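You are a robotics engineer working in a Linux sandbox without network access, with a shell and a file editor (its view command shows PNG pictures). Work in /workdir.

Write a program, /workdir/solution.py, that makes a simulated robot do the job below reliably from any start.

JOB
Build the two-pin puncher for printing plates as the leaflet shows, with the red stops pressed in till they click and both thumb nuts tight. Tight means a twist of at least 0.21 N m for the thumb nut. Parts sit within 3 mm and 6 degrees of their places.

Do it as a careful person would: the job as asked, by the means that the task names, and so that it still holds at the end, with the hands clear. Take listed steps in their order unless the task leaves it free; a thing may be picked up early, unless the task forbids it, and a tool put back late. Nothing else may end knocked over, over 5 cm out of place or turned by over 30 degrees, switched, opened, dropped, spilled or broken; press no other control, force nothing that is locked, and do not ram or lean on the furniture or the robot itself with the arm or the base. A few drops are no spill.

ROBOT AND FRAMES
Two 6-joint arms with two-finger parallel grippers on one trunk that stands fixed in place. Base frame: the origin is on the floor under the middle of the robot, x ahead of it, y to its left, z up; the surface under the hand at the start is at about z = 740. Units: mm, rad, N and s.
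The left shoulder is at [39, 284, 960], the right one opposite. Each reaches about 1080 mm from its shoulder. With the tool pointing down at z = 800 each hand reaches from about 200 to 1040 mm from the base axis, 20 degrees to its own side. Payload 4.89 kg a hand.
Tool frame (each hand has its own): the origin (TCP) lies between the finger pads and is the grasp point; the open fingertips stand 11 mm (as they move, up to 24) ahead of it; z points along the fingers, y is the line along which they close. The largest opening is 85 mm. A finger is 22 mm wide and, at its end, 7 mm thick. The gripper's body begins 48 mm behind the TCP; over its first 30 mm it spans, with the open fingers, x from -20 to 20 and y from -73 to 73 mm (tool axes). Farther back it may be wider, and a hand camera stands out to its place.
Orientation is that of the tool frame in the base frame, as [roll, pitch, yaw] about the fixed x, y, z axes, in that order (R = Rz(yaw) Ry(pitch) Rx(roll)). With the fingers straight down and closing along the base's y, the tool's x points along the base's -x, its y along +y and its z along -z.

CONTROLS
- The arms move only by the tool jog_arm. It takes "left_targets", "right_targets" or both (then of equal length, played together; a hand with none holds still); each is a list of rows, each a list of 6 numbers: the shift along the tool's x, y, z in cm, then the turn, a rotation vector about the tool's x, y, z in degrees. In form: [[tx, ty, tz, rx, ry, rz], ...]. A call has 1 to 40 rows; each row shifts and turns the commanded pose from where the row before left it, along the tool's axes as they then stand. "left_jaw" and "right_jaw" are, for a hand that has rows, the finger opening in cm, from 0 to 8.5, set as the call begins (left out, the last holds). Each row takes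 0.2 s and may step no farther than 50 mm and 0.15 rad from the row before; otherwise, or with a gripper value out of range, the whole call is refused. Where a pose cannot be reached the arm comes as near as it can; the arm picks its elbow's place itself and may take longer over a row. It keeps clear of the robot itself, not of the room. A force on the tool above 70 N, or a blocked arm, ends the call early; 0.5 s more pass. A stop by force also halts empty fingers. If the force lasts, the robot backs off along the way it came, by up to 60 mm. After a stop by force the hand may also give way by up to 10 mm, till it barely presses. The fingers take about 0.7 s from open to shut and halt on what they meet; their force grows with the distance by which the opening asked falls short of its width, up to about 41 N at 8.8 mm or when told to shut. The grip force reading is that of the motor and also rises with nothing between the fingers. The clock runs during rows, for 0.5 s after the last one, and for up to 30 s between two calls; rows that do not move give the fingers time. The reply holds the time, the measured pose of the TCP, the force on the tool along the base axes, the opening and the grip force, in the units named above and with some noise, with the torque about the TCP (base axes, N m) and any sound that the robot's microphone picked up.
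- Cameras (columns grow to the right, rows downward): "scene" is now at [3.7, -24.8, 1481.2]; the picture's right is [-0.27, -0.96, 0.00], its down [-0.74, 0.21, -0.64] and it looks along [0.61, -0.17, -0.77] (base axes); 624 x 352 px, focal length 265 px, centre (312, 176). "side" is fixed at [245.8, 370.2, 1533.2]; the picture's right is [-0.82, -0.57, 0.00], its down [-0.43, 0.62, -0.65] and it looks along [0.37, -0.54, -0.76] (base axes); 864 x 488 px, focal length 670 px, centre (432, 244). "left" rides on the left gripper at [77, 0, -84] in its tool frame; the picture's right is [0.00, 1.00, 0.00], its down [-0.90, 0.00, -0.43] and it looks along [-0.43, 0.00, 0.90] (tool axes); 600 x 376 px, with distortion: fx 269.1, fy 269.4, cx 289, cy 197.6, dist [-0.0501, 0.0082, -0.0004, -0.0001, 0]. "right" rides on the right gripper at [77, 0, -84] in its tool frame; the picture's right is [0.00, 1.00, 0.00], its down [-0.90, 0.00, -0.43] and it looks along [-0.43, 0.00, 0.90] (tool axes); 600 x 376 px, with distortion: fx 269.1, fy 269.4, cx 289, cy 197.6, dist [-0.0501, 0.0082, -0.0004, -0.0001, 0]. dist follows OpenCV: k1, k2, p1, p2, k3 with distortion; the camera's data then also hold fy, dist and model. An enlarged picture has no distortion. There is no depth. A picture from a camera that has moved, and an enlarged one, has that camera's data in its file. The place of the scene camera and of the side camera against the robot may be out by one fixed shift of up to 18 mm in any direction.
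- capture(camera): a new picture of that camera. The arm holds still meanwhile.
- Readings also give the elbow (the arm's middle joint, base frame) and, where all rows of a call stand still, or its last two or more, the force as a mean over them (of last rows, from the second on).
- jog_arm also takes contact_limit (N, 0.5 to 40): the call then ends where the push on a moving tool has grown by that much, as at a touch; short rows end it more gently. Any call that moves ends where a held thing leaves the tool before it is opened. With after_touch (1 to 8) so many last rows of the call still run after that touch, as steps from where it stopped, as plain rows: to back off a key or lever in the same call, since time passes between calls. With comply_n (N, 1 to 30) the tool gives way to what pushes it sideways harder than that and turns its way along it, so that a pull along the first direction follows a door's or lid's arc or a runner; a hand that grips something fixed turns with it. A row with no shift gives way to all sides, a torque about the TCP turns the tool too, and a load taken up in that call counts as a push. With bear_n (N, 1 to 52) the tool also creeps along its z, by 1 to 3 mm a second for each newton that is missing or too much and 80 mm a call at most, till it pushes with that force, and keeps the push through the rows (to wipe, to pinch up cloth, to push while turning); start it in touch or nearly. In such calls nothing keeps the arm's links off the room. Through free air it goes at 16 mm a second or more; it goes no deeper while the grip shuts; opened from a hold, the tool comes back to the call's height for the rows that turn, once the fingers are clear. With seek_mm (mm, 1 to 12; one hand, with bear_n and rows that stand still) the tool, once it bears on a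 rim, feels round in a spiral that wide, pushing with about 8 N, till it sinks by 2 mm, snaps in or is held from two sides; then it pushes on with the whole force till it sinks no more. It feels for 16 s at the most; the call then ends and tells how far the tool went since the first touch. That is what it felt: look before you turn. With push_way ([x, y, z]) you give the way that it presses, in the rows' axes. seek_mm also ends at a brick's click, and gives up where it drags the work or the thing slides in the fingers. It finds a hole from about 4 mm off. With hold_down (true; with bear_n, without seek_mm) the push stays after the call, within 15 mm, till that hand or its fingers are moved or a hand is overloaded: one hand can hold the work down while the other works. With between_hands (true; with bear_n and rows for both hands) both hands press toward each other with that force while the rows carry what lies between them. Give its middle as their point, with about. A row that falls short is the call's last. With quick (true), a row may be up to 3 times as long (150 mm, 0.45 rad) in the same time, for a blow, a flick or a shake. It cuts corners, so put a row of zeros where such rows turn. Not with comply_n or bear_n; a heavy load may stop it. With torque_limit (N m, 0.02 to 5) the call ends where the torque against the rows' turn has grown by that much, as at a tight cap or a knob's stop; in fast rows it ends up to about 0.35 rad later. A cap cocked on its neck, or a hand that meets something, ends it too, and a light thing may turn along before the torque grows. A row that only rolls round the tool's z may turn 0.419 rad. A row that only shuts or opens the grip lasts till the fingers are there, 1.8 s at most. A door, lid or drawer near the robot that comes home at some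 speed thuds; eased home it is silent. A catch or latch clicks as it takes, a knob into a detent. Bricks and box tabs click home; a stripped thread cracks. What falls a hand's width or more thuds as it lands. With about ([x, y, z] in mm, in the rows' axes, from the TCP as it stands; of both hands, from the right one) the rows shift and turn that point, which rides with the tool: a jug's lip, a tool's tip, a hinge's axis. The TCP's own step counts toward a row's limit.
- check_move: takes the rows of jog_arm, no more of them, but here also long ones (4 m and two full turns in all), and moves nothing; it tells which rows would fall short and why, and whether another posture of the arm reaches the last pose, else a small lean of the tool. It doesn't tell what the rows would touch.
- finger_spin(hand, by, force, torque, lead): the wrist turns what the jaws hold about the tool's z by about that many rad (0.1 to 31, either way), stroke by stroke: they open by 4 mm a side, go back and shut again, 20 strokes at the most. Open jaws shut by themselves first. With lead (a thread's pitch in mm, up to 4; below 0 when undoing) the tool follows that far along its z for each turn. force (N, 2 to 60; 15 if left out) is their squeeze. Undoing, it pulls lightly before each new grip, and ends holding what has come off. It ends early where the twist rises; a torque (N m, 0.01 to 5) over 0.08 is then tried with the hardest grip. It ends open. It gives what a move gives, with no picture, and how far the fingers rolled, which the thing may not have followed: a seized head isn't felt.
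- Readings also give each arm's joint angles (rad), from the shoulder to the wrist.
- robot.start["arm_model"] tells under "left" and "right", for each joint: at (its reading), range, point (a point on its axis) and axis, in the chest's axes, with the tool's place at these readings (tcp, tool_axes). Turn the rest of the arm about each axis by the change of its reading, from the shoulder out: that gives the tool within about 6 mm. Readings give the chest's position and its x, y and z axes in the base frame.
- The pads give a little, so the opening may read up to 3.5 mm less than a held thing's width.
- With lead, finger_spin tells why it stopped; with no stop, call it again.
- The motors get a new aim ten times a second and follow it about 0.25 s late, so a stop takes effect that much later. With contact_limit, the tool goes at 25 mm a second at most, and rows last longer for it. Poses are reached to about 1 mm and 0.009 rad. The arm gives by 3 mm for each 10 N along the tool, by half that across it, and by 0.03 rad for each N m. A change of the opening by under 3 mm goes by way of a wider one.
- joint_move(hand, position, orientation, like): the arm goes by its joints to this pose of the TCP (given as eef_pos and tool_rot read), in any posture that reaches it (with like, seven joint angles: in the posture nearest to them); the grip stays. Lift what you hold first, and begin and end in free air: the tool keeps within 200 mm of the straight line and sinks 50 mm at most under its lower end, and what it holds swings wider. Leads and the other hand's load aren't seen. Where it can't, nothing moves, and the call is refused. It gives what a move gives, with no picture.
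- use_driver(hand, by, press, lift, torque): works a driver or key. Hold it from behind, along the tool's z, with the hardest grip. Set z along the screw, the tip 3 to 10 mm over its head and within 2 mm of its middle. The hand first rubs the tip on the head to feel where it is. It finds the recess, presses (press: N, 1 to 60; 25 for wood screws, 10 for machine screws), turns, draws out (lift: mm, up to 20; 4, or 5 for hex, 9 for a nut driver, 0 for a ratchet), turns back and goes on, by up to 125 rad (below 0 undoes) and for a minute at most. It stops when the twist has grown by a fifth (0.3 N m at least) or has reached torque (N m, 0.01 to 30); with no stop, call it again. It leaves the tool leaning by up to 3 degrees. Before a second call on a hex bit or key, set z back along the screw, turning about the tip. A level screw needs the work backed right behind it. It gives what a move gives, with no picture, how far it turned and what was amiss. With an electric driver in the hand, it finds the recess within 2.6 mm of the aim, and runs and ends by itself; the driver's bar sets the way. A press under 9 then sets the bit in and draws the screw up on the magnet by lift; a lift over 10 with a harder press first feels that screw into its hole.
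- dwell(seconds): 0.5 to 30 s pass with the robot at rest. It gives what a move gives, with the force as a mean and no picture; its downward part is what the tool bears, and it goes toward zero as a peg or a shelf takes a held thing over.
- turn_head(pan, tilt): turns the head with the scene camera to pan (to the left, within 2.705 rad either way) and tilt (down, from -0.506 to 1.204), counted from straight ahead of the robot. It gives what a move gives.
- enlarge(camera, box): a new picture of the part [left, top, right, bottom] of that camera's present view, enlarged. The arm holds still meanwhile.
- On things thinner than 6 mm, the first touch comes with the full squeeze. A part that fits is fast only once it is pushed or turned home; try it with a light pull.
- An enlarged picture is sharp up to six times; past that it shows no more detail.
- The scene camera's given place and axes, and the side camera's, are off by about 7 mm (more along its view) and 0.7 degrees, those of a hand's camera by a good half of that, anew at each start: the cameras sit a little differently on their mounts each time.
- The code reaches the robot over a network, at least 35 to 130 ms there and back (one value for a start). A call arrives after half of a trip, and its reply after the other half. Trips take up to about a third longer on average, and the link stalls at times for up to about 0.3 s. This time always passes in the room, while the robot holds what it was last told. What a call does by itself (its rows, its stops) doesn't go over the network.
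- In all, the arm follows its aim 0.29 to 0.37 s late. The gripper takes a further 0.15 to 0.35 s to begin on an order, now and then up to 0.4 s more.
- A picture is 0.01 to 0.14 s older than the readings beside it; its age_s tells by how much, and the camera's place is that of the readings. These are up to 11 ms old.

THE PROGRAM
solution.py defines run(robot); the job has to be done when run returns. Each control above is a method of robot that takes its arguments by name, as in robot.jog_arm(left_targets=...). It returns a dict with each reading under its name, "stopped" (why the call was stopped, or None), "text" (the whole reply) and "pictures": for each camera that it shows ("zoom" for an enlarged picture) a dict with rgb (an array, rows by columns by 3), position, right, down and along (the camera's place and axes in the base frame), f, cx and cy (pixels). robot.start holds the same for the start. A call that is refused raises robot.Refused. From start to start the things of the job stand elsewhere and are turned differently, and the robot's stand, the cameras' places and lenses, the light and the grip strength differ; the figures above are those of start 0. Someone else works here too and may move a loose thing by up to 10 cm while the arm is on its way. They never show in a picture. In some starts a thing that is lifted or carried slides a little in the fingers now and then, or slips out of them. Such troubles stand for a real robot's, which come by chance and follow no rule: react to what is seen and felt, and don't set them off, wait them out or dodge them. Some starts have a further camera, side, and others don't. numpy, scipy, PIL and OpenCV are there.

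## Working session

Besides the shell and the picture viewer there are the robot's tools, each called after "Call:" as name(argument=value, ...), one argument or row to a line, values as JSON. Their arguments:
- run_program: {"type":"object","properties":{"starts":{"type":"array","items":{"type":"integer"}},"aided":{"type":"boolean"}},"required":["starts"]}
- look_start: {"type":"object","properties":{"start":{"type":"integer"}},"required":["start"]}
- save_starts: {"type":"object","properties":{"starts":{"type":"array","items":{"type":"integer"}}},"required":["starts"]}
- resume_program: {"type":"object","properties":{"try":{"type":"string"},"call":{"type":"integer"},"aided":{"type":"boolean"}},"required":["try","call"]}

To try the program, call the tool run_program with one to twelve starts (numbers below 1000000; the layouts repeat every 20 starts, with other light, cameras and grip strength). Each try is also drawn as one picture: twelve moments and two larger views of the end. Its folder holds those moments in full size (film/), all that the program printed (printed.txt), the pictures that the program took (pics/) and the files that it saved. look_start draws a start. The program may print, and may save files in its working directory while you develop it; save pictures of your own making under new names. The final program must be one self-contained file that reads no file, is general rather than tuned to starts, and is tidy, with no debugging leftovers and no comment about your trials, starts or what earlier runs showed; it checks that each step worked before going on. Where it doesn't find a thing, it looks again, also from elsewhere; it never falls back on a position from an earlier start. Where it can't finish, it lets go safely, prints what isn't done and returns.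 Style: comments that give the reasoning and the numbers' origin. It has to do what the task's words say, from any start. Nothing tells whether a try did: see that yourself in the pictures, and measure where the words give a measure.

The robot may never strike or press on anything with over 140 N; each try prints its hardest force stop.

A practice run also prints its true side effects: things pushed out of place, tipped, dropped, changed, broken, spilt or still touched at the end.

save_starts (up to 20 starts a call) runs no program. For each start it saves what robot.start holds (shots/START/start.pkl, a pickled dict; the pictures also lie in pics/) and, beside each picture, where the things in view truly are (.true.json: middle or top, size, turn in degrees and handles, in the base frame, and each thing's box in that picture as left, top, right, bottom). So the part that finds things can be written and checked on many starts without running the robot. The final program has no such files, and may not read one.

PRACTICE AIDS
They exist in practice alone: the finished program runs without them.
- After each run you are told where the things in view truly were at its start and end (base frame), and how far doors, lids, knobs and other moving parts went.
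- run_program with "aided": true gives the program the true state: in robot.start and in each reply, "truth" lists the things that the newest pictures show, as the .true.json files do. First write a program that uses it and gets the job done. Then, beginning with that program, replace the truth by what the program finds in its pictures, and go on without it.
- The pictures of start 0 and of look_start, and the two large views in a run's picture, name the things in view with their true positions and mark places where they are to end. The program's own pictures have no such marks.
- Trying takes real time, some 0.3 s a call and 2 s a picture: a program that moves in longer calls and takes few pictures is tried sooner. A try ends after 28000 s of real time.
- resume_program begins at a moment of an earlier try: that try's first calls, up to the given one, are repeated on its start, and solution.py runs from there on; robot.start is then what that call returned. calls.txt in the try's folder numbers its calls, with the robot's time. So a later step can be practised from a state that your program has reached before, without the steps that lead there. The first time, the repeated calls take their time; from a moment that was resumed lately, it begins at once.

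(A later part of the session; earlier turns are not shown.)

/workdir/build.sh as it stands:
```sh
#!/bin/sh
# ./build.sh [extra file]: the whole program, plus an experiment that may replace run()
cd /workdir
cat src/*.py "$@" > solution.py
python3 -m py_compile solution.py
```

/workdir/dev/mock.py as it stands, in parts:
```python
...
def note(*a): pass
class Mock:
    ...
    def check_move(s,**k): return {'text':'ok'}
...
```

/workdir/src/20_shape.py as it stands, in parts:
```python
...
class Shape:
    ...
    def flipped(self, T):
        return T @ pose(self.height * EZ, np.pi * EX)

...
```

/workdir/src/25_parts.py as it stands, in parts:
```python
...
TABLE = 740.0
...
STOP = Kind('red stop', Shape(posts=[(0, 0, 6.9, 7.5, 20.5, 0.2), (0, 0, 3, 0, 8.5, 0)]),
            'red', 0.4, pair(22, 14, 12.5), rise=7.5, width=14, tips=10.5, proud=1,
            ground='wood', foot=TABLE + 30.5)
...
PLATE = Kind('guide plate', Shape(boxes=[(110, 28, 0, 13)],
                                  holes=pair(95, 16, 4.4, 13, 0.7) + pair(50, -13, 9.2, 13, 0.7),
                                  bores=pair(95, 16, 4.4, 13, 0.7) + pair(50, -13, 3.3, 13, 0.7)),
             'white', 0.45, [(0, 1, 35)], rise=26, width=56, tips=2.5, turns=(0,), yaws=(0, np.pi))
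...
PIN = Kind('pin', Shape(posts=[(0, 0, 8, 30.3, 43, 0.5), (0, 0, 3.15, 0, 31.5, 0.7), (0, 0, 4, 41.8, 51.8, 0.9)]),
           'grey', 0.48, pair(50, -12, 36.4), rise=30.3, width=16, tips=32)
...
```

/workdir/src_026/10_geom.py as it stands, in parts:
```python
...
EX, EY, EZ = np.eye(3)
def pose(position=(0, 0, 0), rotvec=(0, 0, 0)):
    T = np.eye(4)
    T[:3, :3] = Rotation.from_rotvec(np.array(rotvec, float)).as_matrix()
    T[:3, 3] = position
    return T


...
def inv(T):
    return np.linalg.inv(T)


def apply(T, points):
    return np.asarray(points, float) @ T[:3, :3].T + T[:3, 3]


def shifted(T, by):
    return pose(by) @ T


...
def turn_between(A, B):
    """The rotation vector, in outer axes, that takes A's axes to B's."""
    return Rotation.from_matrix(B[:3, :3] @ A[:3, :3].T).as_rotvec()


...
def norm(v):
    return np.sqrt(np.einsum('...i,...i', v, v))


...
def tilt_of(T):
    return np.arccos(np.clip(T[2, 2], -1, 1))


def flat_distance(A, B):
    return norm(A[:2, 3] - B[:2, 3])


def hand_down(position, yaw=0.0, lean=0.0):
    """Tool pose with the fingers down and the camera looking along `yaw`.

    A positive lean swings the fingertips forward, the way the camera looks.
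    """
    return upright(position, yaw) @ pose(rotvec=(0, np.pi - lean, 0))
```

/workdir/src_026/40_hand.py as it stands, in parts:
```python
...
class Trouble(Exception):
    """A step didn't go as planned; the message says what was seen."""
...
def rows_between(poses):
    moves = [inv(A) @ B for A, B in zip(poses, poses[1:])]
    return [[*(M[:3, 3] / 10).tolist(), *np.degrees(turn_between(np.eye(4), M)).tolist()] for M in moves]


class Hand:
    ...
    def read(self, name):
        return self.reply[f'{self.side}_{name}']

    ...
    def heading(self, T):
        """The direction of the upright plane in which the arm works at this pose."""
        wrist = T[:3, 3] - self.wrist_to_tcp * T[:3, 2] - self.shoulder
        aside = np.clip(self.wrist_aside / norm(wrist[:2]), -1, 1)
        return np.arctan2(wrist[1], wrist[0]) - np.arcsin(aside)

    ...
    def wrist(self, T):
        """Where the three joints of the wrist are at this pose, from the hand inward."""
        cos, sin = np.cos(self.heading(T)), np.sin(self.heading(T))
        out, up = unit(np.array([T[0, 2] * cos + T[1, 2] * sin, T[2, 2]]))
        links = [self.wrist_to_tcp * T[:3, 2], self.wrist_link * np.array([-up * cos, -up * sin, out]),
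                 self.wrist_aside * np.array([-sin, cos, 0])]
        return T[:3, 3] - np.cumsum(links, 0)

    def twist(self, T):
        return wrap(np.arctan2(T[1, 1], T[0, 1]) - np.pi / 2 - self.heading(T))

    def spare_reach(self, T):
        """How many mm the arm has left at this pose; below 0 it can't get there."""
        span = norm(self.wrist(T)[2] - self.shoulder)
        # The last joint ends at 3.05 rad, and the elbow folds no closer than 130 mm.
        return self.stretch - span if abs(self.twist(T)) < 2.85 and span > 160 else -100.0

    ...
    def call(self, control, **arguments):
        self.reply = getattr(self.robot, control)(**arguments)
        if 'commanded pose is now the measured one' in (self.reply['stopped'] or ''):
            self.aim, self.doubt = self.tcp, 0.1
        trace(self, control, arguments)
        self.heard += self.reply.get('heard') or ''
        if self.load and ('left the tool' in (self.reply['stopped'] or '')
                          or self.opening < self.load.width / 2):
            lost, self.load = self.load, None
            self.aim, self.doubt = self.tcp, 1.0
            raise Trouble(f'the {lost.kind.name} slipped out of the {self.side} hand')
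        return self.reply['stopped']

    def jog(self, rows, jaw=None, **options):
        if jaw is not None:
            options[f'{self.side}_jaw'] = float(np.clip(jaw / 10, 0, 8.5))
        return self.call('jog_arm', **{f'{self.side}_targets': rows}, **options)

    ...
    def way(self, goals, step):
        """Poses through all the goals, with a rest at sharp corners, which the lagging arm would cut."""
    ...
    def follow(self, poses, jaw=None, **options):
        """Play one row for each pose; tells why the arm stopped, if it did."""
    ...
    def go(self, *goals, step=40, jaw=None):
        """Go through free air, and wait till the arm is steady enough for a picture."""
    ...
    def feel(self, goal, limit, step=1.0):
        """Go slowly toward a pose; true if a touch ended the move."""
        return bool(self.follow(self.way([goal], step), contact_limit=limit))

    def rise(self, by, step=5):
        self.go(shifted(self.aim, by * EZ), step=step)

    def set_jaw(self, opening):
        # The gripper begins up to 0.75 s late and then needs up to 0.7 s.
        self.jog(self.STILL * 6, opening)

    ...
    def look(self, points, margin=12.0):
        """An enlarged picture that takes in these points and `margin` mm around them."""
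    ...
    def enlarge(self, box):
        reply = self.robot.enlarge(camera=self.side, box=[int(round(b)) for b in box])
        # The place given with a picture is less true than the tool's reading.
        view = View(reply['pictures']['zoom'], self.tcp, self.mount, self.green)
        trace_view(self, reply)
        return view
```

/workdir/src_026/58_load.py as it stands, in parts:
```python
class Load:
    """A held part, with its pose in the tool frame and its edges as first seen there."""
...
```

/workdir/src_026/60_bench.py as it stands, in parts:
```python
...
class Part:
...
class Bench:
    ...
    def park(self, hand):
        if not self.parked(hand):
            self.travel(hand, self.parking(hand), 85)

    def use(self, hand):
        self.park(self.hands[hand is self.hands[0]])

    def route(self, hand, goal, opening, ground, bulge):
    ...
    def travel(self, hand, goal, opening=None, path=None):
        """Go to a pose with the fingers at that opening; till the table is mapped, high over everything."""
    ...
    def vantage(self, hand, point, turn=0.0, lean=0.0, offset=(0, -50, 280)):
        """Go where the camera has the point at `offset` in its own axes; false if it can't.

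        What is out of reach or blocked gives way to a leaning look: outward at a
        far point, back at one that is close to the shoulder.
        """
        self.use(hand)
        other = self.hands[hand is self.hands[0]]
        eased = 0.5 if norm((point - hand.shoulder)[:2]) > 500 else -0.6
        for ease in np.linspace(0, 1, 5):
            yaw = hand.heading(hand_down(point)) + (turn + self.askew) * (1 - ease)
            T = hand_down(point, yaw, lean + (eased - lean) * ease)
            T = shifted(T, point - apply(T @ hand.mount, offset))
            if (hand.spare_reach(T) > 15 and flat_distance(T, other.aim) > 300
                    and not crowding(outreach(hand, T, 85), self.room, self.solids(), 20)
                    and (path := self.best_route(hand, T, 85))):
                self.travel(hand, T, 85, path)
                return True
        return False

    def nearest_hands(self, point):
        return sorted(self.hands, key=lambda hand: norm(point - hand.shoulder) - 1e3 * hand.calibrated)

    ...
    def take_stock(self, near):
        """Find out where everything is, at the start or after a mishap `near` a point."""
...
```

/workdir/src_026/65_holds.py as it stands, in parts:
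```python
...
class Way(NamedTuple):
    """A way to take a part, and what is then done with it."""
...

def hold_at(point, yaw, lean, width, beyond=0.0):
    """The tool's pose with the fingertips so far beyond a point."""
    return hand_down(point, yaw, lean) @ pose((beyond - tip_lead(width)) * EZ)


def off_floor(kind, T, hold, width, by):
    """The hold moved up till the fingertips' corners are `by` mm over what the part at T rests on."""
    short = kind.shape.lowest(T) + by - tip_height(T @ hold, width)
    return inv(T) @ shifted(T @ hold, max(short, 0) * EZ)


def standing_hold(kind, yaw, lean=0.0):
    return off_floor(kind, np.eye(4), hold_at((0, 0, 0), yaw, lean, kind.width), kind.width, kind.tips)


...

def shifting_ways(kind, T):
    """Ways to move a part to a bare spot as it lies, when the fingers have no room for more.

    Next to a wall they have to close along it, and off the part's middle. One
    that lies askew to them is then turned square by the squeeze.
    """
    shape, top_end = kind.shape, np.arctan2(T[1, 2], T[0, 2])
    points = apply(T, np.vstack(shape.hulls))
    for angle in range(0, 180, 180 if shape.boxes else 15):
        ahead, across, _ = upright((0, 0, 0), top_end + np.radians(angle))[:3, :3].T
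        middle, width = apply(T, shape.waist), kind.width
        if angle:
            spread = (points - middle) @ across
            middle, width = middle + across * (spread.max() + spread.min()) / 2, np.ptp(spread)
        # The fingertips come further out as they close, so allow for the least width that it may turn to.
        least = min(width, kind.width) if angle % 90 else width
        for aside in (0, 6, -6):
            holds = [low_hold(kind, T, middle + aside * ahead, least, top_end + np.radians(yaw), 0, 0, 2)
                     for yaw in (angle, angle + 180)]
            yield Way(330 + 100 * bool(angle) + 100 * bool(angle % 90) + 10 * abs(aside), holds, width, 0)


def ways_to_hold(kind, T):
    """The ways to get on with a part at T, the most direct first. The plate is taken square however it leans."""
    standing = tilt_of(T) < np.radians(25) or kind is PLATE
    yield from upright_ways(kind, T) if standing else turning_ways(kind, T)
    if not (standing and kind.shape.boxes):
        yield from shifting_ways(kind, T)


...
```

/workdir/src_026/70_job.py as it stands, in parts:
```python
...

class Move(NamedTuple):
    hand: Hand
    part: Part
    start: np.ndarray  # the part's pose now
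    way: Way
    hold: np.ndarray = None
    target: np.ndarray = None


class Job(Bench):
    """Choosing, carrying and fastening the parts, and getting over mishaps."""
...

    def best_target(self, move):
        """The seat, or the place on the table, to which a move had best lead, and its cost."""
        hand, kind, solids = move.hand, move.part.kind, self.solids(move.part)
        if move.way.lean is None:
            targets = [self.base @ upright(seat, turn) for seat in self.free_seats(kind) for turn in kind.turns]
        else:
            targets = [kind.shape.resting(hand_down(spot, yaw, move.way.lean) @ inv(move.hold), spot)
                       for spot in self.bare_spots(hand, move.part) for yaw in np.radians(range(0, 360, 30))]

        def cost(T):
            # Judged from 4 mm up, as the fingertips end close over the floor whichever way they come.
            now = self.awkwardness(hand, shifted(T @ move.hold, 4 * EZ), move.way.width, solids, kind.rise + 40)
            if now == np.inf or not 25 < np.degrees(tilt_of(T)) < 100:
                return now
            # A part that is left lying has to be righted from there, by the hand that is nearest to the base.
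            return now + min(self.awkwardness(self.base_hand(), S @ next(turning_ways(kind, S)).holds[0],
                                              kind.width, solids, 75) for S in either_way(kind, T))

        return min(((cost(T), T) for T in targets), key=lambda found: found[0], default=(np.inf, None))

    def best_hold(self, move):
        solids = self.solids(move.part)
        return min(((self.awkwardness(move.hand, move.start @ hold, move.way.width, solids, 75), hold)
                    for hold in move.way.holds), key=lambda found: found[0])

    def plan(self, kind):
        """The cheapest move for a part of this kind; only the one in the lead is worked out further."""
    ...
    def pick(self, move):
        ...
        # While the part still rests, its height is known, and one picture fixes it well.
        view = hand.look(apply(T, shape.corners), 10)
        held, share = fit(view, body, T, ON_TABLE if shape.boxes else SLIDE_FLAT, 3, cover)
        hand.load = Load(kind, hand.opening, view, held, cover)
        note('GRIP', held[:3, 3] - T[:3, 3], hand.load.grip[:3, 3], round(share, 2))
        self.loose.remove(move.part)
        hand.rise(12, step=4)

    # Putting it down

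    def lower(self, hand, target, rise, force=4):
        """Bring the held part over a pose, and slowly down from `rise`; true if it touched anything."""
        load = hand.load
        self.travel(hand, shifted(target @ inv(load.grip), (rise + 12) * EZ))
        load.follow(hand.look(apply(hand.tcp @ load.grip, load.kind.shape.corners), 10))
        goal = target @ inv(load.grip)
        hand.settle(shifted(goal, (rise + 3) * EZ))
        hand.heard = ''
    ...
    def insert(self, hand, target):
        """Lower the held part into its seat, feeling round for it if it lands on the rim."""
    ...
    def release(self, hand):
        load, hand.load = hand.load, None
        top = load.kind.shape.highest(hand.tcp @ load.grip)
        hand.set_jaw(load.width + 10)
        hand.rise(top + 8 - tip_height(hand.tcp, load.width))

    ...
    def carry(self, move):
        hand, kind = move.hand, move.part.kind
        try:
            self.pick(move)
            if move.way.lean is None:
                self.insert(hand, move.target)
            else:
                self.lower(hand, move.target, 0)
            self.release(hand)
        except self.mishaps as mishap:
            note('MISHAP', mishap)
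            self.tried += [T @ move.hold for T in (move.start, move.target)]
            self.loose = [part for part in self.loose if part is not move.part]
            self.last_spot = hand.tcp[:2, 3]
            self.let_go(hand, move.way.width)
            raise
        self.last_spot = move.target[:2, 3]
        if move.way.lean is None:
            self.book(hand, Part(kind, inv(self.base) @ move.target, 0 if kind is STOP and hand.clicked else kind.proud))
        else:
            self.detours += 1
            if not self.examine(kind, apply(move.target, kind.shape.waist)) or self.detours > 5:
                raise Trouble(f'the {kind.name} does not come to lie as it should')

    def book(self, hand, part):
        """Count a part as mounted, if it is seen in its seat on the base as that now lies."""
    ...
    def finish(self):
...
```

View /workdir/pics/a.png

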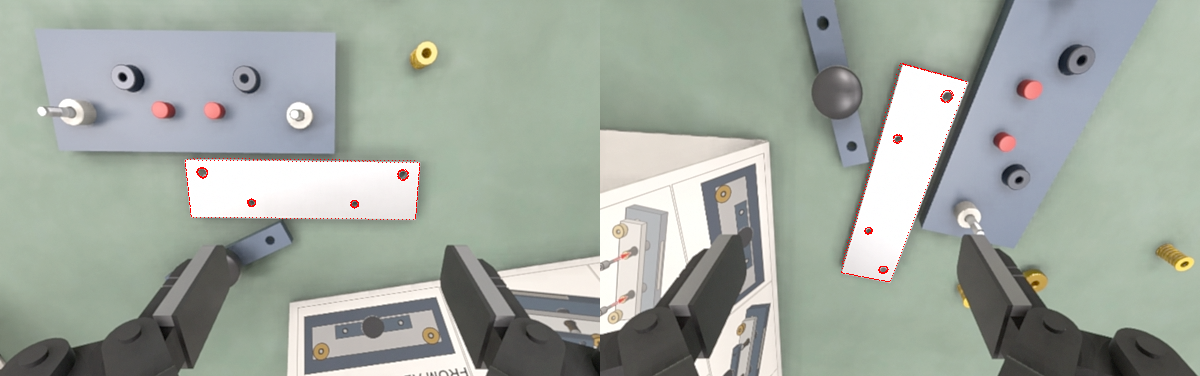

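```bash
cd /workdir; python3 - <<'E'
def sub(p,a,b):
    s=open(p).read(); assert s.count(a)==1,(p,a,s.count(a)); open(p,'w').write(s.replace(a,b))
p='src/40_hand.py'
sub(p,'''        if self.load and ('left the tool' in (self.reply['stopped'] or '')
                          or self.opening < self.load.width / 2):
            lost, self.load = self.load, None
            self.aim, self.doubt = self.tcp, 1.0
            raise Trouble(f'the {lost.kind.name} slipped out of the {self.side} hand')
        return self.reply['stopped']
''','''        if self.load:
            self.check_load()
        return self.reply['stopped']

    def check_load(self):
        load = self.load
        if 'left the tool' in (self.reply['stopped'] or '') or self.opening < load.width / 3:
            self.load, self.aim, self.doubt = None, self.tcp, 1.0
            raise Trouble(f'the {load.kind.name} slipped out of the {self.side} hand')
        if load.kind is PIN and self.opening < load.width - 5:
            # The fingers have closed on its spigot, so it hangs 11 to 20 mm lower.
            load.grip, load.width = inv(self.tcp) @ shifted(self.tcp @ load.grip, -16 * EZ), self.opening
            raise Trouble(f'the pin slid in the {self.side} hand')
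''')
p='src/60_bench.py'
sub(p,'''    def use(self, hand):
        self.park(self.hands[hand is self.hands[0]])
''','''    def other(self, hand):
        return self.hands[hand is self.hands[0]]

    def use(self, hand):
        self.park(self.other(hand))
''')
sub(p,'''        other = self.hands[hand is self.hands[0]]
        eased''','''        eased''')
sub(p,"flat_distance(T, other.aim)","flat_distance(T, self.other(hand).aim)")
p='src/65_holds.py'
sub(p,'''def hold_at(point''','''LEVEL = np.pi / 2  # the lean of a hand that passes a part to the other one


def hold_at(point''')
sub(p,'''def shifting_ways(kind, T):''','''def passing_ways(kind, T):
    """Ways to take a long part that lies upside down, so that the other hand can take it from its top side."""
    _, half_width, _, top = kind.shape.boxes[0]
    # Fingers 18 mm to either side of the plate's middle pass each other by 14 mm.
    for aside in (18, -18) if kind is PLATE else (0,):
        holds = [pose(top * EZ, np.pi * EX) @ hold_at((aside, 0, 2.5), yaw, 0, 2 * half_width) for yaw in (0, np.pi)]
        yield Way(0, [off_floor(kind, T, hold, 2 * half_width, 2) for hold in holds], 2 * half_width, LEVEL)


def shifting_ways(kind, T):''')
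sub(p,'''    standing = tilt_of(T) < np.radians(25) or kind is PLATE
''','''    if kind.shape.boxes and tilt_of(T) > np.radians(145):
        yield from passing_ways(kind, T)
        return
    standing = tilt_of(T) < np.radians(25) or kind is PLATE
''')
p='src/70_job.py'
sub(p,'''    def best_target(self, move):
        """The seat, or the place on the table, to which a move had best lead, and its cost."""
        hand, kind, solids = move.hand, move.part.kind, self.solids(move.part)
        if move.way.lean is None:
''','''    def held_out(self, hand):
        """Level and facing the other hand, so near the chest that neither wrist is stretched straight."""
        return hand_down((380, 0, TABLE + 300), SKEW - hand.outward * np.pi / 2, LEVEL)

    def best_target(self, move):
        """The seat, or the place on the table, to which a move had best lead, and its cost."""
        hand, kind, solids = move.hand, move.part.kind, self.solids(move.part)
        if move.way.lean == LEVEL:
            return 0, self.held_out(hand) @ inv(move.hold)
        if move.way.lean is None:
''')
sub(p,'''    # Putting it down
''','''    def pass_over(self, move):
        """Turn the held part over by passing it to the other hand, whose move to the table is returned."""
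        giver, taker, kind = move.hand, self.other(move.hand), move.part.kind
        self.travel(giver, self.held_out(giver))
        giver.load.follow(giver.look(apply(giver.tcp @ giver.load.grip, kind.shape.corners), 10))
        T = giver.tcp @ giver.load.grip
        hold = min((pose(-move.hold[0, 3] * EX) @ standing_hold(kind, yaw) for yaw in (0, np.pi)),
                   key=lambda hold: norm(turn_between(T @ hold, self.held_out(taker))))
        move = Move(taker, move.part, T, Way(0, [hold], kind.width, 0), hold)
        cost, target = self.best_target(move)
        if cost == np.inf:
            raise Trouble(f'the table has no room for the {kind.name}')
        self.travel(taker, T @ hold @ pose(-60 * EZ), 85)
        taker.feel(T @ hold, 4, step=3)
        taker.set_jaw(0)
        if kind.width - 4 < taker.opening < kind.width + 2:
            giver.load, taker.load = None, Load(kind, taker.opening, taker.look(apply(T, kind.shape.corners)), T, [])
            taker.load.origin = target
        idle = giver if taker.load else taker
        idle.set_jaw(85)
        idle.go(idle.aim @ pose(-60 * EZ), step=10)
        self.park(idle)
        if giver.load:
            raise Trouble(f'the {taker.side} hand missed the {kind.name}')
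        return move._replace(target=target)

    # Putting it down
''')
sub(p,'''        hand, kind = move.hand, move.part.kind
        try:
            self.pick(move)
            if move.way.lean is None:
                self.insert(hand, move.target)
            else:
                self.lower(hand, move.target, 0)
            self.release(hand)
        except self.mishaps as mishap:
            note('MISHAP', mishap)
''','''        kind = move.part.kind
        try:
            self.pick(move)
            if move.way.lean == LEVEL:
                move = self.pass_over(move)
            if move.way.lean is None:
                self.insert(move.hand, move.target)
            else:
                self.lower(move.hand, move.target, 0)
            self.release(move.hand)
        except self.mishaps as mishap:
            note('MISHAP', mishap)
            hand = self.other(move.hand) if self.other(move.hand).load else move.hand
''')
sub(p,"            self.book(hand, Part(kind, inv(self.base) @ move.target, 0 if kind is STOP and hand.clicked else kind.proud))",
"            proud = 0 if kind is STOP and move.hand.clicked else kind.proud\n            self.book(move.hand, Part(kind, inv(self.base) @ move.target, proud))")
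sub(p,"class Move(NamedTuple):","SKEW = 0.0\n\n\nclass Move(NamedTuple):")
E
cat > dev/t3.py <<'E'
exec(open('/workdir/dev/mock.py').read())
j=Job(Mock(0))
for x in (320,380,450):
  for skew in (-30,-20,-10,0,10):
    out=[]
    for h in j.hands:
        T=hand_down((x,0,TABLE+300),np.radians(skew)-h.outward*np.pi/2,LEVEL); hd=h.heading(T)
        out.append((round(h.wrist_aside),round(np.degrees(hd)),round(np.degrees(h.twist(T))),round(h.spare_reach(T)),np.round(h.wrist(T)[2]).tolist()))
    print(x,skew,out)
E
python3 dev/t3.py
```

```text
320 -30 [(-134, -11, -109, 365, [467.0, 341.0, 1140.0]), (134, 24, 36, 603, [254.0, -332.0, 940.0])]
320 -20 [(-134, -9, -101, 406, [425.0, 360.0, 1140.0]), (134, 17, 53, 591, [275.0, -356.0, 940.0])]
320 -10 [(-134, -9, -91, 445, [382.0, 371.0, 1140.0]), (134, 12, 68, 566, [305.0, -370.0, 940.0])]
320 0 [(-134, -9, -81, 531, [341.0, 374.0, 940.0]), (134, 9, 81, 531, [341.0, -374.0, 940.0])]
320 10 [(-134, -12, -68, 566, [305.0, 370.0, 940.0]), (134, 9, 91, 445, [382.0, -371.0, 1140.0])]
380 -30 [(-134, -10, -110, 314, [523.0, 342.0, 1140.0]), (134, 19, 41, 560, [303.0, -336.0, 940.0])]
380 -20 [(-134, -8, -102, 355, [482.0, 360.0, 1140.0]), (134, 13, 57, 542, [327.0, -358.0, 940.0])]
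380 -10 [(-134, -7, -93, 394, [439.0, 371.0, 1140.0]), (134, 9, 71, 513, [360.0, -371.0, 940.0])]
380 0 [(-134, -8, -82, 476, [398.0, 375.0, 940.0]), (134, 8, 82, 476, [398.0, -375.0, 940.0])]
380 10 [(-134, -9, -71, 512, [360.0, 371.0, 940.0]), (134, 7, 93, 395, [439.0, -371.0, 1140.0])]
450 -30 [(-134, -8, -112, 251, [590.0, 342.0, 1140.0]), (134, 15, 45, 502, [363.0, -339.0, 940.0])]
450 -20 [(-134, -7, -103, 292, [549.0, 360.0, 1140.0]), (134, 10, 60, 480, [391.0, -359.0, 940.0])]
450 -10 [(-134, -6, -94, 333, [506.0, 372.0, 1140.0]), (134, 8, 72, 448, [426.0, -371.0, 940.0])]
450 0 [(-134, -6, -84, 409, [465.0, 375.0, 940.0]), (134, 6, 84, 409, [465.0, -375.0, 940.0])]
450 10 [(-134, -8, -72, 447, [426.0, 371.0, 940.0]), (134, 6, 94, 333, [506.0, -372.0, 1140.0])]
```

```bash
cd /workdir; python3 - <<'E'
def sub(p,a,b):
    s=open(p).read(); assert s.count(a)==1,(p,a,s.count(a)); open(p,'w').write(s.replace(a,b))
p='src/70_job.py'
sub(p,"SKEW = 0.0\n\n\n","")
sub(p,'''        """Level and facing the other hand, so near the chest that neither wrist is stretched straight."""
        return hand_down((380, 0, TABLE + 300), SKEW - hand.outward * np.pi / 2, LEVEL)
''','''        """Level and facing the other hand; on a diagonal, as straight across would lock both wrists."""
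        return hand_down((430, 0, TABLE + 300), np.radians(-45 - 90 * hand.outward), LEVEL)
''')
E
cat > dev/m11.py <<'E'


# ---- hand-over and off-centre grip test (dev only)
def truth_of(hand, name):
    r = hand.robot.enlarge(camera=hand.side, box=[0, 0, 600, 376]); CALLS[0] += 1
    return [(t['centre'], t.get('tilt'), t['yaw']) for t in r['truth'] if t['name'] == name]
def run(robot):
    job = Job(robot)
    job.take_stock(job.last_spot)
    plate = next(p for p in job.loose if p.kind is PLATE)
    hand = job.nearest_hands(plate.pose[:3, 3])[0]
    job.use(hand)
    for aside in (35, 55, 75, 95):
        holds = [pose(s * aside * EX) @ standing_hold(PLATE, yaw) for s in (1, -1) for yaw in (0, np.pi)]
        move = Move(hand, plate, plate.pose, Way(0, holds, 56, 0))
        move = move._replace(hold=job.best_hold(move)[1])
        job.pick(move)
        hand.rise(20); hand.jog(hand.STILL * 10)
        print(aside, hand.read('finger_force'), truth_of(hand, 'guide plate'))
        hand.feel(shifted(hand.aim, -36 * EZ), 4, step=2)
        job.release(hand)
        job.loose.append(plate)
    plate.pose = PLATE.shape.flipped(plate.pose)
    for _ in range(2):
        try:
            job.carry(job.plan(PLATE))
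            plate = next(p for p in job.loose if p.kind is PLATE)
            print('plate now', plate.pose[:3, 3], np.degrees(tilt_of(plate.pose)))
        except job.mishaps as m:
            print('mishap', m); break
    job.finish()
E
./build.sh dev/m11.py
```

```text
(no output)
```

Call:
run_program(
  starts=[8,3],
  aided=true,
)

```text
start 8: the program ran to its end; ended at 353 s after 182 calls; force stops 0; side effects: none; picture: runs/027_start8/film.png
truly, at the start (base frame, mm): punch base middle [720.0, 60.0, 770.0], turned -90.0 degrees; guide plate middle [869.0, 9.0, 746.0], turned -89.0 degrees; punch die middle [628.0, 27.0, 750.0], turned 117.0 degrees; spacer middle [695.0, 256.0, 747.0], turned -157.0 degrees; die spring middle [806.0, 5.0, 752.0], turned -161.0 degrees; punch pin middle [809.0, 71.0, 766.0], turned 97.0 degrees; punch die middle [612.0, 70.0, 750.0], turned -143.0 degrees; spacer middle [847.0, 194.0, 747.0], turned -15.0 degrees; die spring middle [512.0, -36.0, 752.0], turned -20.0 degrees; punch pin middle [801.0, 166.0, 766.0], turned 139.0 degrees; press bar middle [841.0, -222.0, 760.0], turned 120.0 degrees; back stop middle [831.0, 367.0, 780.0], turned 118.0 degrees; thumb nut middle [757.0, -179.0, 747.0], turned 172.0 degrees; back stop middle [849.0, 332.0, 780.0], turned 118.0 degrees; thumb nut middle [590.0, -21.0, 747.0], turned 55.0 degrees; brown box lid flap middle [570.0, -449.0, 741.0], turned to 0.0 degrees (shut 90.0, open 0.0)
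truly, at the end (base frame, mm): punch base middle [720.0, 60.0, 770.0], turned -90.0 degrees; guide plate middle [878.0, 63.0, 746.0], turned -90.0 degrees; punch die middle [628.0, 27.0, 750.0], turned 117.0 degrees; spacer middle [695.0, 256.0, 747.0], turned -157.0 degrees; die spring middle [805.0, 3.0, 752.0], turned -161.0 degrees; punch pin middle [797.0, 29.0, 748.0], turned 57.0 degrees; punch die middle [612.0, 70.0, 750.0], turned -143.0 degrees; spacer middle [847.0, 194.0, 747.0], turned -15.0 degrees; die spring middle [512.0, -36.0, 752.0], turned -20.0 degrees; punch pin middle [801.0, 166.0, 766.0], turned 139.0 degrees; press bar middle [841.0, -222.0, 760.0], turned 120.0 degrees; back stop middle [831.0, 367.0, 780.0], turned 118.0 degrees; thumb nut middle [757.0, -179.0, 747.0], turned 172.0 degrees; back stop middle [849.0, 332.0, 780.0], turned 118.0 degrees; thumb nut middle [590.0, -21.0, 747.0], turned 55.0 degrees; brown box left back ear middle [451.0, -654.0, 741.0], turned to 0.0 degrees (shut 90.0, open 0.0)
truly, parts that move: brown box lid flap turns from 90 (shut) to 0 (open) degrees: 0 at the start, 0 to 0 on the way, 0 at the end; brown box left back ear turns from 90 (shut) to 0 (open) degrees: 0 at the start, 0 to 0 on the way, 0 at the end; brown box left lid wing turns from 90 (shut) to 0 (open) degrees: 0 at the start, 0 to 0 on the way, 0 at the end; brown box lid turns from 90 (shut) to 0 (open) degrees: 0 at the start, 0 to 0 on the way, 0 at the end; brown box right lid wing turns from 90 (shut) to 0 (open) degrees: 0 at the start, 0 to 0 on the way, 0 at the end
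35 25.1 [([871.0, 9.0, 773.0], 7, -89.0)]
55 24.9 [([870.0, 10.0, 767.0], 11, -89.0)]
75 25.1 [([872.0, 11.0, 763.0], 9, -89.0)]
95 24.8 [([872.0, 10.0, 763.0], 9, -89.0)]
mishap the left hand has no way to [ 494.   65. 1073.]
Not done: mount a die, mount a die, mount a red stop, mount a red stop, mount a spacer, mount a spacer, mount a guide plate, mount a thumb nut, mount a thumb nut, mount a spring, mount a spring, mount a pin, mount a pin, mount a press bar

start 3: the program ran to its end; ended at 268 s after 149 calls; force stops 0; side effects: none; picture: runs/027_start3/film.png
truly, at the start (base frame, mm): punch base middle [620.0, -40.0, 770.0], turned -90.0 degrees; guide plate middle [789.0, -10.0, 746.0], turned 92.0 degrees; punch die middle [669.0, 226.0, 750.0], turned 173.0 degrees; spacer middle [600.0, 203.0, 747.0], turned 41.0 degrees; die spring middle [506.0, -56.0, 752.0], turned 179.0 degrees; punch pin middle [415.0, 177.0, 766.0], turned 162.0 degrees; punch die middle [645.0, 121.0, 750.0], turned -12.0 degrees; spacer middle [682.0, 267.0, 747.0], turned 151.0 degrees; die spring middle [532.0, -182.0, 752.0], turned 96.0 degrees; punch pin middle [701.0, 6.0, 766.0], turned 136.0 degrees; press bar middle [806.0, -315.0, 760.0], turned 81.0 degrees; back stop middle [770.0, 259.0, 780.0], turned 96.0 degrees; thumb nut middle [724.0, -249.0, 747.0], turned -157.0 degrees; back stop middle [774.0, 219.0, 780.0], turned 96.0 degrees; thumb nut middle [608.0, -224.0, 747.0], turned 144.0 degrees; red roller middle [680.0, 360.0, 767.0], turned 0.0 degrees
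truly, at the end (base frame, mm): punch base middle [620.0, -40.0, 770.0], turned -90.0 degrees; guide plate middle [789.0, -9.0, 746.0], turned 92.0 degrees; punch die middle [669.0, 226.0, 750.0], turned 173.0 degrees; spacer middle [600.0, 203.0, 747.0], turned 41.0 degrees; die spring middle [506.0, -56.0, 752.0], turned 179.0 degrees; punch pin middle [415.0, 177.0, 766.0], turned 162.0 degrees; punch die middle [645.0, 121.0, 750.0], turned -12.0 degrees; spacer middle [682.0, 267.0, 747.0], turned 151.0 degrees; die spring middle [532.0, -182.0, 752.0], turned 96.0 degrees; punch pin middle [701.0, 6.0, 766.0], turned 136.0 degrees; press bar middle [806.0, -315.0, 760.0], turned 81.0 degrees; back stop middle [770.0, 259.0, 780.0], turned 96.0 degrees; thumb nut middle [724.0, -249.0, 747.0], turned -157.0 degrees; back stop middle [774.0, 219.0, 780.0], turned 96.0 degrees; thumb nut middle [608.0, -224.0, 747.0], turned 144.0 degrees; brown box left lid wing middle [362.0, -645.0, 741.0], turned to 0.0 degrees (shut 90.0, open 0.0)
truly, parts that move: brown box left lid wing turns from 90 (shut) to 0 (open) degrees: 0 at the start, 0 to 0 on the way, 0 at the end; brown box lid flap turns from 90 (shut) to 0 (open) degrees: 0 at the start, 0 to 0 on the way, 0 at the end
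35 43.4 [([789.0, -11.0, 777.0], 0, 92.0)]
55 43.5 [([789.0, -10.0, 779.0], 0, 92.0)]
75 43.8 [([789.0, -10.0, 778.0], 0, 92.0)]
95 43.7 [([789.0, -10.0, 764.0], 9, 92.0)]
mishap the guide plate is not where it was seen
Not done: mount a die, mount a die, mount a red stop, mount a red stop, mount a spacer, mount a spacer, mount a guide plate, mount a thumb nut, mount a thumb nut, mount a spring, mount a spring, mount a pin, mount a pin, mount a press bar
```

```bash
cd /workdir; grep -A60 '===== guide' runs/027_start8/trace.txt | grep -v ' pic$' | cut -c1-200; ls runs/027_start8; grep -n 'check_move' runs/027_start8/calls.txt | tail -12 | cut -c1-300
```

```text
===== guide plate right cost 53 lean 0 way 0 1.5707963267948966 w56 twists [1.26 0.32] [868.2   9.3 753. ] [ 436.58    6.58 1058.  ] spare [19, 527]
  route 59 
  #129 t287 r jog 27r jaw=7 -> [868.   -7.9 786.2] e[-0.4  0.8  1.4] w70.5 g0 F[-1.  0.  1.] 
LOOK [ 3.99 -0.41  0.  ] 0.3 0.47
  #131 t289 r jog 4r -> [873.2  -8.8 781. ] e[0.8 0.3 0.2] w70.5 g0 F[ 1. -0. -1.] 
  #132 t291 r jog 6r -> [874.3  -9.6 779.1] e[ 1.9 -0.5  0.3] w70.5 g0 F[ 1.  1. -0.] 
  #133 t293 r jog 6r -> [873.4  -8.6 776.3] e[ 1.   0.5 -0.5] w70.5 g0 F[ 0. -0.  0.] 
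  #134 t295 r jog 9r limit=4 -> [873.1  -8.5 762.3] e[0.7 0.6 0. ] w70.2 g0 F[-0.  0.  0.] 
  #135 t298 r jog 6r jaw=0 -> [873.   -8.5 762.4] e[0.6 0.6 0.1] w55.9 g25 F[-1. -2.  1.] 
GRIP [0.49 0.01 0.  ] [-17.42   0.1    9.36] 0.42
  #137 t300 r jog 6r -> [872.5  -7.9 773.9] e[ 0.1  1.2 -0.4] w55.9 g25 F[-0.  0. -4.] 
  route 261 [83, 83, 83, 83, 113, 116, 126, 130, 130, 130, 125, 135, 165, 195, 225, 255, 285, 315, 345, 363, 380, 397, 413, 429, 444, 459, 459]
  #138 t310 r jog 40r -> [ 429.8   -1.8 1174.8] e[-0.2 -1.8 -1.5] w55.9 g25 F[-0. -0. -5.] 
  #139 t313 r jog 9r -> [ 429.6    0.  1037.4] e[-0.4  0.  -2.6] w55.9 g25 F[-0.  0. -4.] 
INHAND [-0.19  0.02  0.  ] [-0.  0.] 0.91
MISHAP the left hand has no way to [ 494.   65. 1073.]
  route 260 [459, 459, 444, 429, 413, 397, 380, 363, 345, 315, 285, 255, 225, 195, 165, 135, 125, 129, 129, 129, 126, 122, 113, 83, 84, 84, 84]
  #141 t324 r jog 40r -> [822.9  -6.5 823.7] e[1.  1.  0.7] w55.9 g25 F[ 0.  0. -5.] 
  #142 t327 r jog 8r -> [874.7  -7.1 801.6] e[1.7 1.4 1.2] w55.9 g25 F[-0. -0. -3.] 
INHAND [-0.   -0.01  0.34] [-0. -0.] 0.94
  #144 t329 r jog 4r -> [873.6  -8.3 795.8] e[0.6 0.2 0.4] w55.9 g24 F[-1.  0. -4.] 
  #145 t330 r jog 6r -> [872.5  -8.9 793.7] e[-0.5 -0.4  0.3] w55.9 g25 F[-0.  1. -3.] 
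  #146 t332 r jog 6r -> [872.7  -9.  791.6] e[-0.3 -0.5  0.2] w55.9 g25 F[ 0.  0. -4.] 
  #147 t340 r jog 36r limit=4 -> [873.6  -7.7 762.6] e[0.6 0.8 5.2] w55.9 g25 F[ 0.  0. -2.] stopped in row 33 (right hand): the force on the tool changed by as much as was asked; the commanded pose n
  #148 t342 r jog 6r jaw=6.6 -> [873.6  -7.7 762.6] e[0.6 0.8 0.3] w65.3 g0 F[ 1.  1. -0.] 
  #149 t344 r jog 8r -> [873.4  -7.5 807.3] e[0.4 1.  0. ] w65.3 g0 F[-0. -0. -0.] 
  route 58 
  #150 t346 r jog 4r -> [872.4  -7.5 813.1] e[-0.7  0.8 -0.5] w65.3 g0 F[0. 0. 0.] 
  #151 t353 r jog 27r jaw=8.5 -> [ 341.1 -639.6 1072.5] e[ 1.1  0.4 -2.5] w85.3 g0 F[ 0. -0. -0.] 
calls.txt
film
film.png
pics
printed.txt
solution.py
trace.txt
v003.pkl
v005.pkl
v007.pkl
v009.pkl
v011.pkl
v013.pkl
v015.pkl
v017.pkl
v019.pkl
v021.pkl
v023.pkl
v025.pkl
v028.pkl
v030.pkl
v032.pkl
v034.pkl
v036.pkl
v038.pkl
v040.pkl
v042.pkl
v045.pkl
v047.pkl
v049.pkl
v051.pkl
v053.pkl
v056.pkl
v058.pkl
v060.pkl
v062.pkl
v064.pkl
v067.pkl
v073.pkl
v082.pkl
v089.pkl
v098.pkl
v104.pkl
v113.pkl
v119.pkl
v130.pkl
v136.pkl
v140.pkl
v143.pkl
146:146 271.8 s check_move
149:149 280.1 s check_move
150:150 280.2 s check_move
151:151 280.8 s check_move
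161:161 301.4 s check_move
165:165 313.7 s check_move
166:166 313.8 s check_move
167:167 314.0 s check_move
168:168 314.1 s check_move
169:169 314.3 s check_move
170:170 315.7 s check_move
180:180 345.0 s check_move
```

```bash
cd /workdir; python3 - <<'E'
import pickle,glob
for f in sorted(glob.glob('runs/027_start8/v*.pkl'))[-12:]:
    t=pickle.load(open(f,'rb'))['truth'] or []
    print(f[-8:],[(x['name'][-6:],x['centre'],x.get('tilt')) for x in t if x['name'] in('guide plate','punch pin','die spring') and x['centre'][0]>780 and x['centre'][1]<100])
E
```

```text
v067.pkl [(' plate', [869.0, 9.0, 746.0], 0), ('spring', [806.0, 5.0, 752.0], 0), ('ch pin', [809.0, 71.0, 766.0], 0)]
v073.pkl [(' plate', [870.0, 9.0, 746.0], 0), ('spring', [806.0, 5.0, 752.0], 0), ('ch pin', [809.0, 71.0, 766.0], 0)]
v082.pkl [(' plate', [870.0, 9.0, 746.0], 0), ('spring', [806.0, 5.0, 752.0], 0), ('ch pin', [809.0, 71.0, 766.0], 0)]
v089.pkl [(' plate', [870.0, 9.0, 747.0], 0), ('spring', [806.0, 5.0, 752.0], 0), ('ch pin', [809.0, 71.0, 766.0], 0)]
v098.pkl [(' plate', [871.0, 9.0, 746.0], 0), ('spring', [806.0, 5.0, 752.0], 0), ('ch pin', [809.0, 71.0, 766.0], 0)]
v104.pkl [(' plate', [872.0, 9.0, 747.0], 0), ('spring', [806.0, 5.0, 752.0], 0), ('ch pin', [813.0, 71.0, 766.0], 9)]
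v113.pkl [(' plate', [872.0, 9.0, 746.0], 0), ('spring', [805.0, 3.0, 752.0], 0), ('ch pin', [796.0, 29.0, 748.0], 91)]
v119.pkl [(' plate', [872.0, 9.0, 747.0], 0), ('spring', [805.0, 3.0, 752.0], 0), ('ch pin', [796.0, 29.0, 748.0], 91)]
v130.pkl [(' plate', [872.0, 9.0, 746.0], 0), ('spring', [805.0, 3.0, 752.0], 0), ('ch pin', [797.0, 29.0, 748.0], 91)]
v136.pkl [(' plate', [873.0, 9.0, 747.0], 0), ('spring', [805.0, 3.0, 752.0], 0), ('ch pin', [797.0, 29.0, 748.0], 91)]
v140.pkl [('spring', [805.0, 3.0, 752.0], 0), ('ch pin', [797.0, 29.0, 748.0], 91)]
v143.pkl [(' plate', [875.0, 10.0, 785.0], 0), ('spring', [805.0, 3.0, 752.0], 0), ('ch pin', [797.0, 29.0, 748.0], 91)]
```

View /workdir/runs/027_start8/film.png

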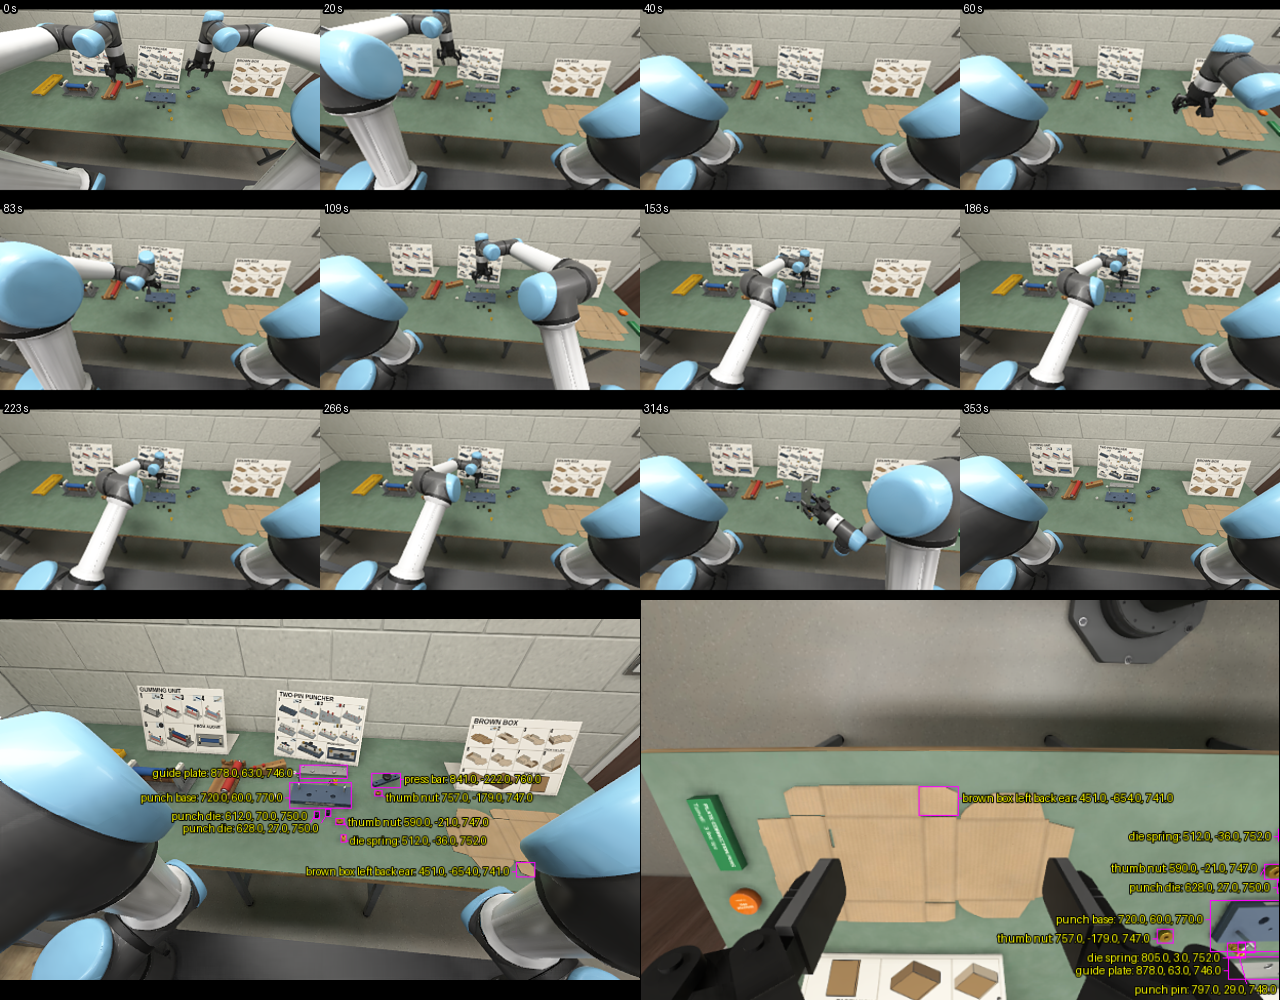

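```bash
cd /workdir; cat > dev/m12.py <<'E'


def run(robot):
    job = Job(robot)
    L, R = job.hands
    for h in job.hands: job.park(h)
    def ask(h, *goals):
        path = h.way(goals, 60)
        rows = rows_between([h.aim] + path[::-(len(path) // 40 + 1)][::-1])
        return robot.check_move(**{f'{h.side}_targets': rows})['text'][:170].replace('\n', ' ')
    for h in job.hands:
        for az in (-45, -135):
          for lean in (1, -1):
            d = np.radians(az if h is L else az + 180)
            T = hand_down((430, 0, TABLE + 300), d + (lean < 0) * np.pi, lean * LEVEL)
            print(h.side, az, lean, round(h.twist(T), 2), ask(h, shifted(T @ pose(-60 * EZ), 60 * EZ), T @ pose(-60 * EZ), T))
    R.go(shifted(job.held_out(R), 100 * EZ), job.held_out(R), jaw=56)
    for lean in (1, -1):
        for dz in (36, 50):
            T = hand_down((430, 0, TABLE + 300 + dz), np.radians(-135) + (lean < 0) * np.pi, lean * LEVEL) @ pose(-31 * EZ)
            print(lean, dz, ask(L, T @ pose(-60 * EZ), T))
E
./build.sh dev/m12.py
```

```text
(no output)
```

Call:
run_program(
  starts=[3],
  aided=true,
)

```text
start 3: the program ran to its end; ended at 14 s after 15 calls; force stops 0; side effects: none; picture: runs/028_start3/film.png
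truly, at the start (base frame, mm): punch base middle [620.0, -40.0, 770.0], turned -90.0 degrees; guide plate middle [789.0, -10.0, 746.0], turned 92.0 degrees; punch die middle [669.0, 226.0, 750.0], turned 173.0 degrees; spacer middle [600.0, 203.0, 747.0], turned 41.0 degrees; die spring middle [506.0, -56.0, 752.0], turned 179.0 degrees; punch pin middle [415.0, 177.0, 766.0], turned 162.0 degrees; punch die middle [645.0, 121.0, 750.0], turned -12.0 degrees; spacer middle [682.0, 267.0, 747.0], turned 151.0 degrees; die spring middle [532.0, -182.0, 752.0], turned 96.0 degrees; punch pin middle [701.0, 6.0, 766.0], turned 136.0 degrees; press bar middle [806.0, -315.0, 760.0], turned 81.0 degrees; back stop middle [770.0, 259.0, 780.0], turned 96.0 degrees; thumb nut middle [724.0, -249.0, 747.0], turned -157.0 degrees; back stop middle [774.0, 219.0, 780.0], turned 96.0 degrees; thumb nut middle [608.0, -224.0, 747.0], turned 144.0 degrees; red roller middle [680.0, 360.0, 767.0], turned 0.0 degrees
truly, at the end (base frame, mm): punch base middle [620.0, -40.0, 770.0], turned -90.0 degrees; guide plate middle [789.0, -10.0, 746.0], turned 92.0 degrees; punch die middle [669.0, 226.0, 750.0], turned 173.0 degrees; spacer middle [600.0, 203.0, 747.0], turned 41.0 degrees; die spring middle [506.0, -56.0, 752.0], turned 179.0 degrees; punch pin middle [415.0, 177.0, 766.0], turned 162.0 degrees; punch die middle [645.0, 121.0, 750.0], turned -12.0 degrees; spacer middle [682.0, 267.0, 747.0], turned 151.0 degrees; die spring middle [532.0, -182.0, 752.0], turned 96.0 degrees; punch pin middle [701.0, 6.0, 766.0], turned 136.0 degrees; press bar middle [806.0, -315.0, 760.0], turned 81.0 degrees; back stop middle [770.0, 259.0, 780.0], turned 96.0 degrees; thumb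 nut middle [724.0, -249.0, 747.0], turned -157.0 degrees; back stop middle [774.0, 219.0, 780.0], turned 96.0 degrees; thumb nut middle [608.0, -224.0, 747.0], turned 144.0 degrees; knurled knob middle [603.0, 555.0, 849.0], turned -90.0 degrees
truly, parts that move: brown box left lid wing turns from 90 (shut) to 0 (open) degrees: 0 at the start, 0 to 0 on the way, 0 at the end
left -45 1 -0.32 left hand would fall short: row 5, 6, 7, 8, 9, 10, 11, 12, 13, 14, 15, 16, 17, 18, 19 (row 5: the arm would meet the robot's body; short by 42.0 mm and 0.122 rad; another
left -45 -1 2.82 left hand would fall short: row 21, 22, 23, 24, 25, 26, 27 (row 21: joint 6 at its end (1 is at the shoulder); short by 21.0 mm and 0.105 rad; another posture of the arm 
left -135 1 -2.15 left hand would fall short: row 21, 22, 23, 24, 25 (row 21: joint 6 at its end (1 is at the shoulder); short by 10.0 mm and 0.07 rad; another posture of the arm reaches t
left -135 -1 0.99 every row is in reach
right -45 1 2.15 right hand would fall short: row 21, 22, 23, 24, 25 (row 21: joint 6 at its end (1 is at the shoulder); short by 9.0 mm and 0.07 rad; another posture of the arm reaches t
right -45 -1 -0.99 every row is in reach
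right -135 1 0.32 right hand would fall short: row 5, 6, 7, 8, 9, 10, 11, 12, 13, 14, 15, 16, 17, 18, 19 (row 5: the arm would meet the robot's body; short by 40.0 mm and 0.122 rad; anothe
right -135 -1 -2.82 right hand would fall short: row 21, 22, 23, 24, 25, 26 (row 21: joint 6 at its end (1 is at the shoulder); short by 20.0 mm and 0.105 rad; another posture of the arm rea
1 36 left hand would fall short: row 21, 22, 23, 24 (row 21: joint 6 at its end (1 is at the shoulder); short by 9.0 mm and 0.07 rad; another posture of the arm reaches the la
1 50 left hand would fall short: row 21, 22, 23, 24 (row 21: joint 6 at its end (1 is at the shoulder); short by 9.0 mm and 0.07 rad; another posture of the arm reaches the la
-1 36 every row is in reach
-1 50 every row is in reach
```

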